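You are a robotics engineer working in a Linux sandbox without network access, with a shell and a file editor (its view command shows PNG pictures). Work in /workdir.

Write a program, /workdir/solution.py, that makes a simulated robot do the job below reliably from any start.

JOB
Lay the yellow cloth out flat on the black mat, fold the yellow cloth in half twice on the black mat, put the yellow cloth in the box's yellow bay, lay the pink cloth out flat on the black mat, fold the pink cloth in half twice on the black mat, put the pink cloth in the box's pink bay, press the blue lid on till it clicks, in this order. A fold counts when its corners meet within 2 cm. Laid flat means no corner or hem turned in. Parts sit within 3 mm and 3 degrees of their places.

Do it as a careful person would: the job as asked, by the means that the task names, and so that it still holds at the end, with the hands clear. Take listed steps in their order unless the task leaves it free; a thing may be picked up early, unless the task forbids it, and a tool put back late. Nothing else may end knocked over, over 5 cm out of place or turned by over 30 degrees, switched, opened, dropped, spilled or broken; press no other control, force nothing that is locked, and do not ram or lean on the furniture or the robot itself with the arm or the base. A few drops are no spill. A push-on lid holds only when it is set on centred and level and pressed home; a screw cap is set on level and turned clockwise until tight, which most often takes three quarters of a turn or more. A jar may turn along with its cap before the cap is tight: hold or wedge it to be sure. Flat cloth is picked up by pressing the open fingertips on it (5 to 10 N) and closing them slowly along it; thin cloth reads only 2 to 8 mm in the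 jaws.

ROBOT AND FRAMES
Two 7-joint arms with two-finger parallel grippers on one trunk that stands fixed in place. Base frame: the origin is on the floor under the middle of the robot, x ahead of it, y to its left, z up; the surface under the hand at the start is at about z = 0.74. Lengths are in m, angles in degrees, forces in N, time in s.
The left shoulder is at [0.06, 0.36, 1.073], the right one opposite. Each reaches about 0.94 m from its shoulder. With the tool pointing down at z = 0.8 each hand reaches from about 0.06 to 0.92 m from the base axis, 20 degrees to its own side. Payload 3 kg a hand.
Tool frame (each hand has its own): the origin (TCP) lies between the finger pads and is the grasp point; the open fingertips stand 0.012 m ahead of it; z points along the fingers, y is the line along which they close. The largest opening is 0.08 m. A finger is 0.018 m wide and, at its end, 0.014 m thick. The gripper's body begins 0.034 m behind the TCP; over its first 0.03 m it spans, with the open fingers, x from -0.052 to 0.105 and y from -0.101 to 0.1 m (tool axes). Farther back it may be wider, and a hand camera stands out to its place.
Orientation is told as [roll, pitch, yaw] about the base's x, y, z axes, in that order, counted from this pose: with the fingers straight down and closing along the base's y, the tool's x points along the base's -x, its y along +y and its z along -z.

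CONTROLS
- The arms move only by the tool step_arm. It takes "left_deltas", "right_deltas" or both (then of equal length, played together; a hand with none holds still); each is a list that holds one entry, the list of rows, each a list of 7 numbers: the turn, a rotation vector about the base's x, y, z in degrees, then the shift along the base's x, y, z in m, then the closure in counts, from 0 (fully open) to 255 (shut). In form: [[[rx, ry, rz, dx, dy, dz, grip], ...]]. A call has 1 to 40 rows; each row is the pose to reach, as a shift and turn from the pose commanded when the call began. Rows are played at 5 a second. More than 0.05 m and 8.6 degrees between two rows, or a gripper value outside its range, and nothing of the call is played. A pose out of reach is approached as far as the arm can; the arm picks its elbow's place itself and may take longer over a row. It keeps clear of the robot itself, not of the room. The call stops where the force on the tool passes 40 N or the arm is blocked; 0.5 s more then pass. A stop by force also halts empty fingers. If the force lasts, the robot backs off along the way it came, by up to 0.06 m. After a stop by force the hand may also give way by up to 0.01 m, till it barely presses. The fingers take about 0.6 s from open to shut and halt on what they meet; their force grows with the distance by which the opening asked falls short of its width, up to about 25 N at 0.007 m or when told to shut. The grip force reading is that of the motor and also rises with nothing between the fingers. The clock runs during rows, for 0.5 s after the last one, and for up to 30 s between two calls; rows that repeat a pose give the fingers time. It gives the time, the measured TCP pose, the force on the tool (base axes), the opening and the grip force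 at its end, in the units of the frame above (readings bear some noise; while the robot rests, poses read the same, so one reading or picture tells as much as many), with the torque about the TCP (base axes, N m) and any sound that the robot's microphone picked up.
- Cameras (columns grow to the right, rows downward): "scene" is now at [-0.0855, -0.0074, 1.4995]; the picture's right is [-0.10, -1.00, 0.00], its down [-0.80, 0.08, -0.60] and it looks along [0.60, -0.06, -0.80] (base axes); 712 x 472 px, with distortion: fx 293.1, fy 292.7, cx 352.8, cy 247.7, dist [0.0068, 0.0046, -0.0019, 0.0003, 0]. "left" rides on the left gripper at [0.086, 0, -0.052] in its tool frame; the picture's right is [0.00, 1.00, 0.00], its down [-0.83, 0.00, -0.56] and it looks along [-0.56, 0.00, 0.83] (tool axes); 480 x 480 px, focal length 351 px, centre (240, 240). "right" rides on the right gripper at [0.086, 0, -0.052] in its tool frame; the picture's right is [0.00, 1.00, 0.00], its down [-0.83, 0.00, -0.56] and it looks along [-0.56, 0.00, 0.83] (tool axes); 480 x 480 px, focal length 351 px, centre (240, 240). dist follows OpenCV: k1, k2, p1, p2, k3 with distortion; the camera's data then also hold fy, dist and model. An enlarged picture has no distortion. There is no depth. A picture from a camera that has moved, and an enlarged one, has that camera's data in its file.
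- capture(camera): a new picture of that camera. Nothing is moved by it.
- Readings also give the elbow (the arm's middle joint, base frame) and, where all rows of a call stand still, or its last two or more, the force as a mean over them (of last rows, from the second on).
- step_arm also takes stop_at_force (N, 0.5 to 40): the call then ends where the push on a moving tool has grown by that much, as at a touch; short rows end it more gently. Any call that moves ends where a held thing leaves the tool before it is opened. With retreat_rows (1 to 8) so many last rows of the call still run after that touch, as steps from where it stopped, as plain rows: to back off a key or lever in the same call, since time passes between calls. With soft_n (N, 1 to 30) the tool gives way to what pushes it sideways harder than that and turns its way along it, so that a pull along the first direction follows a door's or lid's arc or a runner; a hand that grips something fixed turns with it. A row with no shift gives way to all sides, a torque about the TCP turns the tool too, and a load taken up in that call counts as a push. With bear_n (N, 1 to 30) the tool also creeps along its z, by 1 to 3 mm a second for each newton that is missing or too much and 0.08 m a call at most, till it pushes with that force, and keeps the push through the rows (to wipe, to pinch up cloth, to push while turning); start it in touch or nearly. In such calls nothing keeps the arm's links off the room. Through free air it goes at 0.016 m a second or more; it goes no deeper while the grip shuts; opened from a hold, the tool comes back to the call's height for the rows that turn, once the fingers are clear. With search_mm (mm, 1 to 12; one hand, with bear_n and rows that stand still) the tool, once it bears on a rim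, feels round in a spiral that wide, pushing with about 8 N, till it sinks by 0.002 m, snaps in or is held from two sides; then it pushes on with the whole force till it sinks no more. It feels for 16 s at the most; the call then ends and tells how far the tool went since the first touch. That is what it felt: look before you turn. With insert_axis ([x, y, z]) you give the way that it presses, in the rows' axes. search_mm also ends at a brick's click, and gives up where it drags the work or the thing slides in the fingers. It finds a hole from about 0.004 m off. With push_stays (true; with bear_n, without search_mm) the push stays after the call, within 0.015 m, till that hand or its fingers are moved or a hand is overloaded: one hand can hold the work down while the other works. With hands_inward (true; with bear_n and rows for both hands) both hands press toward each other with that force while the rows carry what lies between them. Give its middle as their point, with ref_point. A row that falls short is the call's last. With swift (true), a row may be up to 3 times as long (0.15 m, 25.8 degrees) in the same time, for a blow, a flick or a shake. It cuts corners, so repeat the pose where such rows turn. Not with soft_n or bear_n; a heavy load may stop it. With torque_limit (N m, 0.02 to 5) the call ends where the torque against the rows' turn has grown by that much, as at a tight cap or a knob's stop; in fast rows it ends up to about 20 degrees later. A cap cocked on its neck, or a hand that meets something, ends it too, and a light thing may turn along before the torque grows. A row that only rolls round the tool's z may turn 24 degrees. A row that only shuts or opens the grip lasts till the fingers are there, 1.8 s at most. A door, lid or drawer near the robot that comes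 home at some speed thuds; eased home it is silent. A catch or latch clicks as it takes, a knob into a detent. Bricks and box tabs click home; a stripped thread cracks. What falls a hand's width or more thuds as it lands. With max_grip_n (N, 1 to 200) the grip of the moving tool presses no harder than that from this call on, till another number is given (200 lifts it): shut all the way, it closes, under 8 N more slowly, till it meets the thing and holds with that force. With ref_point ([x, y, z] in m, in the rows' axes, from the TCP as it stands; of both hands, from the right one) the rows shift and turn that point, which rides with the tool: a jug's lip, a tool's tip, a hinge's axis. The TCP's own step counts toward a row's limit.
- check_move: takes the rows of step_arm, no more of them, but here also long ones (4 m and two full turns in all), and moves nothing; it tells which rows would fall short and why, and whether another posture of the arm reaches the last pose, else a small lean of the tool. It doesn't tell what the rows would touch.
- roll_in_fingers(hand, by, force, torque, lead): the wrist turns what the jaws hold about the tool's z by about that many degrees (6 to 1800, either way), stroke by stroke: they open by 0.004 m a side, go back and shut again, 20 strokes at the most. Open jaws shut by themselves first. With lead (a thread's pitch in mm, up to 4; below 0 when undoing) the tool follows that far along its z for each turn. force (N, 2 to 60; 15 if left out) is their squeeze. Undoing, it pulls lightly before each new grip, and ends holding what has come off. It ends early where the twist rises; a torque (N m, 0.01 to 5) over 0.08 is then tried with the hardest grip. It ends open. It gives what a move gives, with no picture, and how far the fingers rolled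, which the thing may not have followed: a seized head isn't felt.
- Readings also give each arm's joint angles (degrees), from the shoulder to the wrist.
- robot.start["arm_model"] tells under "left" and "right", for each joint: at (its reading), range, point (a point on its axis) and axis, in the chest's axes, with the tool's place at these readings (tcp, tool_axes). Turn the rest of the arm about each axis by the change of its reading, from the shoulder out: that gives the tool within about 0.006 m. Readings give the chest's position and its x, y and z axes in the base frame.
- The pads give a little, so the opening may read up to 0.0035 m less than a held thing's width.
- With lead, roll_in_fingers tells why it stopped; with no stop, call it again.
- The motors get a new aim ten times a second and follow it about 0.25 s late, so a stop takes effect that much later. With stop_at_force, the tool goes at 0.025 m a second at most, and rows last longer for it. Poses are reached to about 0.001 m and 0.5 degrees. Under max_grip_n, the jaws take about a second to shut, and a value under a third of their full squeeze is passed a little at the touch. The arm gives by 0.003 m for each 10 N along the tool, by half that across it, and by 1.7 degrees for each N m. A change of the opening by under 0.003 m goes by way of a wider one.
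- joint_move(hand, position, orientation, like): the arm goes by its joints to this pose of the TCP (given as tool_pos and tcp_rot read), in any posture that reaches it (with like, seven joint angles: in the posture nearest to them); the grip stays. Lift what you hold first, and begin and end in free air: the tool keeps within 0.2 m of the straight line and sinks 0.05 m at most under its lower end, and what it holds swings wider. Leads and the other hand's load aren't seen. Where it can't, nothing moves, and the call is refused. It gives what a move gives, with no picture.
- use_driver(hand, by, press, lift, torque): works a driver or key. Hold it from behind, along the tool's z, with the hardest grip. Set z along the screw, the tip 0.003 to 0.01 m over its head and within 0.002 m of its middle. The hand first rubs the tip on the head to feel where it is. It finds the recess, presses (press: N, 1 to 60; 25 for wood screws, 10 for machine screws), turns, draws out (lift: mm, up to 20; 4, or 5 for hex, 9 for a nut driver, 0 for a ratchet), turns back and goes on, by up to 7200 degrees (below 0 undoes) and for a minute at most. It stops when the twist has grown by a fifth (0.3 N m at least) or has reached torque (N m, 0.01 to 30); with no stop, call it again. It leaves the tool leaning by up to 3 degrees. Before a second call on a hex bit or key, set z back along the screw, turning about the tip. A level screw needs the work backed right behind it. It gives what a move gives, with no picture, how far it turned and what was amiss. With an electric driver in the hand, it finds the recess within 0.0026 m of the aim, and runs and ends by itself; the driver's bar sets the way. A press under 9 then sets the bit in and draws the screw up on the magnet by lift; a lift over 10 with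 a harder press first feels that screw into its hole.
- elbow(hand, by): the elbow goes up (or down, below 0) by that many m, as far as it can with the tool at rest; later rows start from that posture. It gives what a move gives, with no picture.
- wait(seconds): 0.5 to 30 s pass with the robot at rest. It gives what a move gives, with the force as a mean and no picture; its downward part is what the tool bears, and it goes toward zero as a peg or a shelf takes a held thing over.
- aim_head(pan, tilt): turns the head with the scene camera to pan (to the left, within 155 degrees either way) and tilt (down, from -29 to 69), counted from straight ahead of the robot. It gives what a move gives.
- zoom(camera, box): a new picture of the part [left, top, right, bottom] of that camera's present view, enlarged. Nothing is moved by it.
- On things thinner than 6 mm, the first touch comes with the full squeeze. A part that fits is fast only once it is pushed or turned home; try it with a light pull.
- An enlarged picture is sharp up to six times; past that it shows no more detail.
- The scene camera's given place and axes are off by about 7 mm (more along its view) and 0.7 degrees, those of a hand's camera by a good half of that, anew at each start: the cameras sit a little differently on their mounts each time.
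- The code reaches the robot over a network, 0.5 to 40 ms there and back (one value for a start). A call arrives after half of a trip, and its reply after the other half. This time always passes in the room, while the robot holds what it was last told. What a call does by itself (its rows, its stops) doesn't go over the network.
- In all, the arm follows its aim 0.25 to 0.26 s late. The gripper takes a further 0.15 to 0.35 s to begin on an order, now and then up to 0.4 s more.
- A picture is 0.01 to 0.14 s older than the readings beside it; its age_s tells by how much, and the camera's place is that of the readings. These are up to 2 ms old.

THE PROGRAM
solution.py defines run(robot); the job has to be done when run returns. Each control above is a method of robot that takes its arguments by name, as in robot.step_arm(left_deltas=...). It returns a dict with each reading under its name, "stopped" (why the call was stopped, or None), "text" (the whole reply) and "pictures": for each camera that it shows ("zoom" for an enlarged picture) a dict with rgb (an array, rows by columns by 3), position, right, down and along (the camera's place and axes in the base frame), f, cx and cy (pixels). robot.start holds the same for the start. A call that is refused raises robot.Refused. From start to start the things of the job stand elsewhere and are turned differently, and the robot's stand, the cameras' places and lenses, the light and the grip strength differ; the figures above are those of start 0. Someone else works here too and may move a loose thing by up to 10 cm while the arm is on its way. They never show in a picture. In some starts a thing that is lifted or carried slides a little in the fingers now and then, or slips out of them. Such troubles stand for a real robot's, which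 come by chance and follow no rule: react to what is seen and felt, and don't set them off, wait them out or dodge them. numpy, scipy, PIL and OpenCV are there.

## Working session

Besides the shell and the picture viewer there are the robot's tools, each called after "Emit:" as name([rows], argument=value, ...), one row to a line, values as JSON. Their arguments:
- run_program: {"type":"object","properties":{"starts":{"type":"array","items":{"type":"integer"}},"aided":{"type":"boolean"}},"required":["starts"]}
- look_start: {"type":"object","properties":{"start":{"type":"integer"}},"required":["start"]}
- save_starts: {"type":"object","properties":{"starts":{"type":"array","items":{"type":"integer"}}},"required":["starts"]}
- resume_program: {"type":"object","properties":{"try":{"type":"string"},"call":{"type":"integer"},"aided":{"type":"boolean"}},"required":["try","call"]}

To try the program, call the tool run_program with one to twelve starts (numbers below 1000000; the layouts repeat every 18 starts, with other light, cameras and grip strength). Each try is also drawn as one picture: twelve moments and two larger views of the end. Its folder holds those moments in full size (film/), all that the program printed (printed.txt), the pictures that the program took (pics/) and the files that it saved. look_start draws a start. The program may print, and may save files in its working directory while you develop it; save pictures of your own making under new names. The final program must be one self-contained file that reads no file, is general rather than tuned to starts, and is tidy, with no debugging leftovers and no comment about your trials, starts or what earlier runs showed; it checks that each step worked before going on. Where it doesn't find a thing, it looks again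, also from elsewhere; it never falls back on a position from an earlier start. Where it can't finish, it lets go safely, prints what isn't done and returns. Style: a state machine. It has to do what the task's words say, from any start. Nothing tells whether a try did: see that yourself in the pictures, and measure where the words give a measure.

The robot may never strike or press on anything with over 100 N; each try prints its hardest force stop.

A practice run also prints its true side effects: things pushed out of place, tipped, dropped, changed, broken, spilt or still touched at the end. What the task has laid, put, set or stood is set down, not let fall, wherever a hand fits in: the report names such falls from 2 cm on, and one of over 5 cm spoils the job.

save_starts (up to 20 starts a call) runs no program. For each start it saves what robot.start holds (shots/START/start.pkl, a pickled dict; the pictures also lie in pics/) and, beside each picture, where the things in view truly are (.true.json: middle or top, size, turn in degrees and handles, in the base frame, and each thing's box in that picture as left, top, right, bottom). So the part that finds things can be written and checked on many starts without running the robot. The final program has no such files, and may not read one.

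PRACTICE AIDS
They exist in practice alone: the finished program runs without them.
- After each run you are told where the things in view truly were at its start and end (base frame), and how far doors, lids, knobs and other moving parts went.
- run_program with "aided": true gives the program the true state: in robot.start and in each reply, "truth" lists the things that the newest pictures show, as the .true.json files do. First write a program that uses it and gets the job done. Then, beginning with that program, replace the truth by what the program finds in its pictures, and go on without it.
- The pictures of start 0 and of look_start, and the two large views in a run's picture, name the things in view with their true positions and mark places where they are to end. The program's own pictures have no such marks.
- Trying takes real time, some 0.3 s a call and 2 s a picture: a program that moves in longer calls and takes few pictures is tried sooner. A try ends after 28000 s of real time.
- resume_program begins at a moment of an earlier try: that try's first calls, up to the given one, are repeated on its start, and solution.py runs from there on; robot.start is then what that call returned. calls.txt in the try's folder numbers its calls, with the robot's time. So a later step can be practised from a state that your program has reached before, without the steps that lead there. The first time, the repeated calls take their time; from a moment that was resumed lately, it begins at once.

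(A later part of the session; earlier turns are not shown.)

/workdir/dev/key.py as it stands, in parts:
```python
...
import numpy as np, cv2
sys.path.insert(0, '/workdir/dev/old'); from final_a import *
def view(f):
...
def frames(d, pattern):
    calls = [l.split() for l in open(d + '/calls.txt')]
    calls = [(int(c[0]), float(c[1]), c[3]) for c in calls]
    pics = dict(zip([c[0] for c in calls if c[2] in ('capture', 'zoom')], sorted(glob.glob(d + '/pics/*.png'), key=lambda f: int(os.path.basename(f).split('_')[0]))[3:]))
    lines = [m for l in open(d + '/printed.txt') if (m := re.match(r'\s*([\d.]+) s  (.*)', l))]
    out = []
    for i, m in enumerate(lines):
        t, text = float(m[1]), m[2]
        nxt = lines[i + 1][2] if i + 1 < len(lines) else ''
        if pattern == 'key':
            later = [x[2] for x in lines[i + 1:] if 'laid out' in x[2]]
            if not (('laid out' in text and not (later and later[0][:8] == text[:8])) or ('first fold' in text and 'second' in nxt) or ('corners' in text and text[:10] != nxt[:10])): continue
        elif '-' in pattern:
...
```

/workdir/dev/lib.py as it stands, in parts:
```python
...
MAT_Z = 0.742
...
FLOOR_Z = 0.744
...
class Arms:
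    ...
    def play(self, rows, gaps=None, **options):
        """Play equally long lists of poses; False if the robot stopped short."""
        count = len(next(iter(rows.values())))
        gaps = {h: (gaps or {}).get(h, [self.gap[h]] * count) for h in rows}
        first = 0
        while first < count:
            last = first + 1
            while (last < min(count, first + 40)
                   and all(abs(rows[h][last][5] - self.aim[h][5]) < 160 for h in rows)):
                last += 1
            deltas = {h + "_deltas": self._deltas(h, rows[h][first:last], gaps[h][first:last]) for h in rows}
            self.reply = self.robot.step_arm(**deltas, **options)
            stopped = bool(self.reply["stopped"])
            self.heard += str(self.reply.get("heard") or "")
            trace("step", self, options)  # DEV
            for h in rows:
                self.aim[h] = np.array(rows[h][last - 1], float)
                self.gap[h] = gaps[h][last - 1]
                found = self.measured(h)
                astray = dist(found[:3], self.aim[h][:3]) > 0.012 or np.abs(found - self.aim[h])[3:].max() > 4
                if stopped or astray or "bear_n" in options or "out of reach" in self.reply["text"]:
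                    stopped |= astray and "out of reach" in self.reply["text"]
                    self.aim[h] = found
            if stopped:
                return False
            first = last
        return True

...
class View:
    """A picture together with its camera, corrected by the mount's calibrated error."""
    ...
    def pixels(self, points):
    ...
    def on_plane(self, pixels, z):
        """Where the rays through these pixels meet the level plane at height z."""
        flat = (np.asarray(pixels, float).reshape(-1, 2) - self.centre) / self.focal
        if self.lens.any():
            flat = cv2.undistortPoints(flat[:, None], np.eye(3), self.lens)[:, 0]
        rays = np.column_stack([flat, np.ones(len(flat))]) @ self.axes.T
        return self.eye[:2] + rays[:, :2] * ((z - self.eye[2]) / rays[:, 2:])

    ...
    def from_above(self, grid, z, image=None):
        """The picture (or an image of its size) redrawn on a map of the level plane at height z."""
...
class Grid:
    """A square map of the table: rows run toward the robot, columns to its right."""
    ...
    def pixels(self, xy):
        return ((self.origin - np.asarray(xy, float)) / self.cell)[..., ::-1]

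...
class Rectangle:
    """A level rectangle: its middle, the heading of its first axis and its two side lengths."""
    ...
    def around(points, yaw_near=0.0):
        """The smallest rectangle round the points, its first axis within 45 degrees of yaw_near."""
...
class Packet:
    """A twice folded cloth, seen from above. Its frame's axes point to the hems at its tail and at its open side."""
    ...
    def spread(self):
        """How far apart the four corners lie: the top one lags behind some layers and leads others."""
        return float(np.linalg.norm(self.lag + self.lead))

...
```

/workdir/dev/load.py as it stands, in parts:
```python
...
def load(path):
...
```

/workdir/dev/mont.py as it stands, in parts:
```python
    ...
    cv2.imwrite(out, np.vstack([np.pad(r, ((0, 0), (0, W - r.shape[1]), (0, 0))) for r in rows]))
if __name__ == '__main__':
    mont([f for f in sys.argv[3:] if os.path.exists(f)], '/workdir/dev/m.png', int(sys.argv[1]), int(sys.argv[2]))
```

```bash
cd /workdir/dev; cat > pk2.py <<'EOF'
import sys, re, json, glob, os, pickle
import numpy as np, cv2
sys.path.insert(0, '/workdir'); from solution import *
def view(f):
    j = json.load(open(f[:-4] + '.json')); j['rgb'] = cv2.imread(f)[..., ::-1]; return View('x', j, np.zeros(6))
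def cases(d):
    calls = [l.split() for l in open(d + '/calls.txt')]
    calls = [(int(c[0]), float(c[1]), c[3]) for c in calls]
    pics = dict(zip([c[0] for c in calls if c[2] in ('capture', 'zoom')], sorted(glob.glob(d + '/pics/*.png'), key=lambda f: int(os.path.basename(f).split('_')[0]))[3:]))
    colour = 'yellow'
    for l in open(d + '/printed.txt'):
        m = re.match(r'\s*([\d.]+) s  (.*)', l)
        if not m: continue
        t, text = float(m[1]), m[2]
        if 'pink' in text: colour = 'pink'
        if 'corners lie' not in text: continue
        n = [n for n, tt, k in calls if tt <= t + 0.06][-1]
        while calls[n - 1][2] != 'step_arm' or n >= len(calls) or calls[n][2] != 'capture': n -= 1
        v = view(pics[n + 2]); bay = 'bay' in text; ground = FLOOR_Z if bay else MAT_Z
        c = v.on_plane([[240, 240]], ground)[0]
        yield d.split('start')[1], t, int(text.split()[-2]), v, colour, c, ground, 90 if bay else 135
if __name__ == '__main__':
    ims = []
    for d in sys.argv[2:]:
        for name, t, said, v, colour, c, ground, tail in cases(d):
            p = Packet(v, colour, c, ground, tail)
            print(name, t, said, 'now %.0f' % (1000 * p.spread), 'lag', (p.lag * 1000).round(), 'lead', (p.lead * 1000).round(), 'size', (Rectangle.around(p.edge, tail).size * 1000).round())
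            if said >= int(sys.argv[1]):
                g = Grid(p.centre, 0.09, 0.0004); im = v.from_above(g, p.z).copy()
                top = p.corner - p.lag @ p.axes
                cv2.circle(im, tuple(g.pixels(top).astype(int)), 4, (0, 0, 255), -1); cv2.circle(im, tuple(g.pixels(p.corner).astype(int)), 4, (0, 255, 0), -1)
                cv2.putText(im, '%s %.0f %d/%.0f' % (name, t, said, 1000 * p.spread), (5, 440), 0, 0.8, (0, 0, 0), 2); ims.append(im)
    ims = [cv2.resize(i, (380, 380), interpolation=cv2.INTER_AREA) for i in ims]; cols = 5
    ims += [np.zeros_like(ims[0])] * (-len(ims) % cols)
    cv2.imwrite('m.png', np.vstack([np.hstack(ims[i:i + cols]) for i in range(0, len(ims), cols)])[..., ::-1])
EOF
rm -f m.png; time python3 pk2.py 20 ../runs/14[235]_start*
```

```text
105 374.0 11 now 14 lag [ 0. 11.] lead [9. 0.] size [132. 132.]
105 386.0 12 now 12 lag [0. 7.] lead [10.  0.] size [132. 132.]
105 411.3 21 now 19 lag [0. 0.] lead [18.  2.] size [141. 135.]
105 422.1 14 now 14 lag [13.  4.] lead [0. 2.] size [137. 136.]
105 433.1 13 now 13 lag [12.  4.] lead [0. 3.] size [142. 137.]
105 444.7 12 now 14 lag [11.  4.] lead [0. 4.] size [140. 138.]
105 846.2 8 now 9 lag [8. 0.] lead [1. 1.] size [135. 132.]
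105 860.2 12 now 13 lag [7. 0.] lead [6. 1.] size [137. 131.]
105 885.6 28 now 26 lag [13.  0.] lead [ 9. 14.] size [145. 143.]
105 897.6 9 now 9 lag [8. 3.] lead [0. 3.] size [137. 135.]
114 407.4 9 now 9 lag [9. 1.] lead [0. 0.] size [130. 132.]
114 421.3 9 now 5 lag [0. 0.] lead [4. 1.] size [131. 134.]
114 447.2 19 now 22 lag [20.  0.] lead [ 0. 11.] size [136. 143.]
114 458.2 9 now 22 lag [11.  0.] lead [10.  6.] size [145. 141.]
114 627.3 8 now 8 lag [8. 0.] lead [0. 0.] size [128. 130.]
114 639.6 8 now 4 lag [1. 0.] lead [0. 4.] size [130. 133.]
114 667.4 19 now 23 lag [22.  0.] lead [0. 9.] size [145. 146.]
114 677.8 6 now 29 lag [11.  0.] lead [16. 10.] size [146. 146.]
106 244.9 8 now 4 lag [0. 0.] lead [4. 0.] size [129. 131.]
106 270.0 16 now 16 lag [15.  6.] lead [0. 0.] size [138. 133.]
106 281.8 15 now 15 lag [12.  4.] lead [2. 0.] size [143. 131.]
106 295.3 17 now 25 lag [1. 6.] lead [23.  0.] size [142. 132.]
106 308.3 17 now 13 lag [12.  3.] lead [1. 0.] size [142. 131.]
106 515.5 2 now 0 lag [0. 0.] lead [0. 0.] size [126. 129.]
106 541.0 23 now 21 lag [20.  4.] lead [0. 0.] size [135. 130.]
106 552.6 6 now 5 lag [5. 0.] lead [0. 0.] size [128. 129.]
107 412.1 31 now 31 lag [31.  0.] lead [0. 2.] size [131. 132.]
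107 425.0 31 now 31 lag [31.  5.] lead [0. 0.] size [131. 131.]
107 435.2 24 now 24 lag [24.  0.] lead [0. 0.] size [136. 132.]
107 444.6 16 now 15 lag [15.  0.] lead [0. 0.] size [139. 133.]
107 454.8 14 now 18 lag [18.  0.] lead [0. 0.] size [140. 133.]
107 480.4 25 now 26 lag [26.  2.] lead [0. 1.] size [138. 135.]
107 492.8 16 now 21 lag [21.  5.] lead [0. 0.] size [144. 136.]
107 505.1 18 now 28 lag [0. 6.] lead [27.  0.] size [143. 139.]
107 517.1 18 now 19 lag [14.  5.] lead [4. 0.] size [149. 139.]
117 1755.2 13 now 13 lag [13.  1.] lead [0. 0.] size [138. 133.]
117 1770.4 13 now 16 lag [8. 0.] lead [8. 3.] size [139. 134.]
117 1796.5 30 now 31 lag [31.  0.] lead [0. 0.] size [156. 140.]
117 1807.8 12 now 15 lag [9. 0.] lead [6. 2.] size [143. 145.]
117 2385.0 5 now 7 lag [4. 1.] lead [0. 4.] size [132. 136.]
117 2410.0 22 now 26 lag [22.  0.] lead [ 0. 14.] size [145. 144.]
117 2420.8 12 now 25 lag [12.  0.] lead [ 6. 17.] size [144. 148.]
119 818.7 16 now 16 lag [16.  3.] lead [0. 0.] size [130. 133.]
119 833.0 13 now 12 lag [10.  0.] lead [0. 7.] size [130. 136.]
119 861.7 23 now 23 lag [21.  0.] lead [ 0. 10.] size [134. 145.]
119 872.8 9 now 21 lag [6. 4.] lead [13.  5.] size [146. 146.]
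119 1109.2 10 now 9 lag [8. 2.] lead [0. 4.] size [132. 135.]
119 1121.5 11 now 11 lag [8. 1.] lead [0. 7.] size [134. 138.]
119 1149.5 18 now 33 lag [29.  0.] lead [ 0. 16.] size [147. 146.]
119 1160.1 14 now 29 lag [15.  0.] lead [ 9. 16.] size [147. 147.]
119 1170.8 12 now 40 lag [5. 0.] lead [32. 15.] size [148. 146.]
119 1181.2 11 now 34 lag [9. 0.] lead [24. 10.] size [148. 146.]
112 354.0 8 now 9 lag [8. 2.] lead [0. 2.] size [129. 133.]
112 366.2 10 now 13 lag [1. 0.] lead [8. 9.] size [133. 138.]
112 394.3 14 now 17 lag [0. 5.] lead [16.  0.] size [139. 132.]
112 405.4 8 now 16 lag [3. 5.] lead [11.  0.] size [141. 133.]
112 686.9 3 now 6 lag [0. 1.] lead [5. 0.] size [130. 131.]
112 711.9 17 now 23 lag [0. 0.] lead [21.  8.] size [139. 138.]
112 722.8 9 now 9 lag [8. 0.] lead [0. 4.] size [137. 135.]
115 572.5 8 now 5 lag [0. 5.] lead [2. 0.] size [130. 131.]
115 586.5 6 now 6 lag [6. 1.] lead [0. 0.] size [131. 132.]
115 613.0 18 now 15 lag [14.  5.] lead [0. 2.] size [137. 136.]
115 623.8 19 now 23 lag [12.  3.] lead [11.  3.] size [145. 135.]
115 829.1 10 now 10 lag [10.  0.] lead [0. 0.] size [136. 133.]
115 840.2 10 now 11 lag [10.  1.] lead [0. 0.] size [136. 133.]
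115 865.1 14 now 15 lag [15.  1.] lead [0. 0.] size [134. 135.]
115 875.8 8 now 8 lag [6. 3.] lead [1. 2.] size [135. 134.]
115 1524.5 20 now 20 lag [20.  0.] lead [0. 0.] size [131. 131.]
115 1537.0 16 now 16 lag [16.  2.] lead [0. 0.] size [131. 131.]
115 1546.0 14 now 14 lag [14.  1.] lead [0. 0.] size [130. 131.]
115 1574.6 19 now 19 lag [18.  2.] lead [0. 4.] size [133. 136.]
115 1585.2 55 now 10 lag [9. 0.] lead [0. 5.] size [133. 134.]
115 1597.3 14 now 14 lag [8. 6.] lead [0. 4.] size [134. 142.]
115 1608.2 14 now 14 lag [8. 6.] lead [0. 5.] size [133. 142.]
116 336.1 9 now 9 lag [0. 9.] lead [0. 0.] size [127. 129.]
116 346.8 2 now 0 lag [0. 0.] lead [0. 0.] size [126. 130.]
116 371.4 14 now 14 lag [2. 0.] lead [13.  3.] size [135. 132.]
116 381.9 6 now 11 lag [0. 4.] lead [10.  0.] size [134. 134.]
116 647.0 10 now 10 lag [9. 3.] lead [0. 0.] size [130. 133.]
116 658.7 11 now 10 lag [9. 0.] lead [0. 4.] size [130. 133.]
116 683.9 18 now 21 lag [21.  0.] lead [0. 0.] size [137. 129.]
116 695.8 15 now 19 lag [14.  0.] lead [4. 0.] size [144. 133.]
116 708.1 8 now 16 lag [9. 0.] lead [7. 0.] size [141. 128.]
125 341.7 12 now 13 lag [ 6. 11.] lead [0. 0.] size [133. 133.]
125 355.6 11 now 11 lag [0. 6.] lead [9. 0.] size [132. 134.]
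125 382.3 15 now 16 lag [13.  9.] lead [0. 0.] size [138. 137.]
125 395.4 10 now 17 lag [13.  4.] lead [4. 0.] size [143. 137.]
125 859.5 18 now 18 lag [16.  8.] lead [0. 0.] size [134. 130.]
125 873.1 14 now 14 lag [14.  0.] lead [0. 0.] size [134. 130.]
125 897.7 27 now 28 lag [28.  0.] lead [0. 7.] size [140. 137.]
125 908.3 9 now 14 lag [13.  2.] lead [0. 3.] size [142. 135.]
real	0m13.085s
user	0m12.136s
sys	0m0.741s
```

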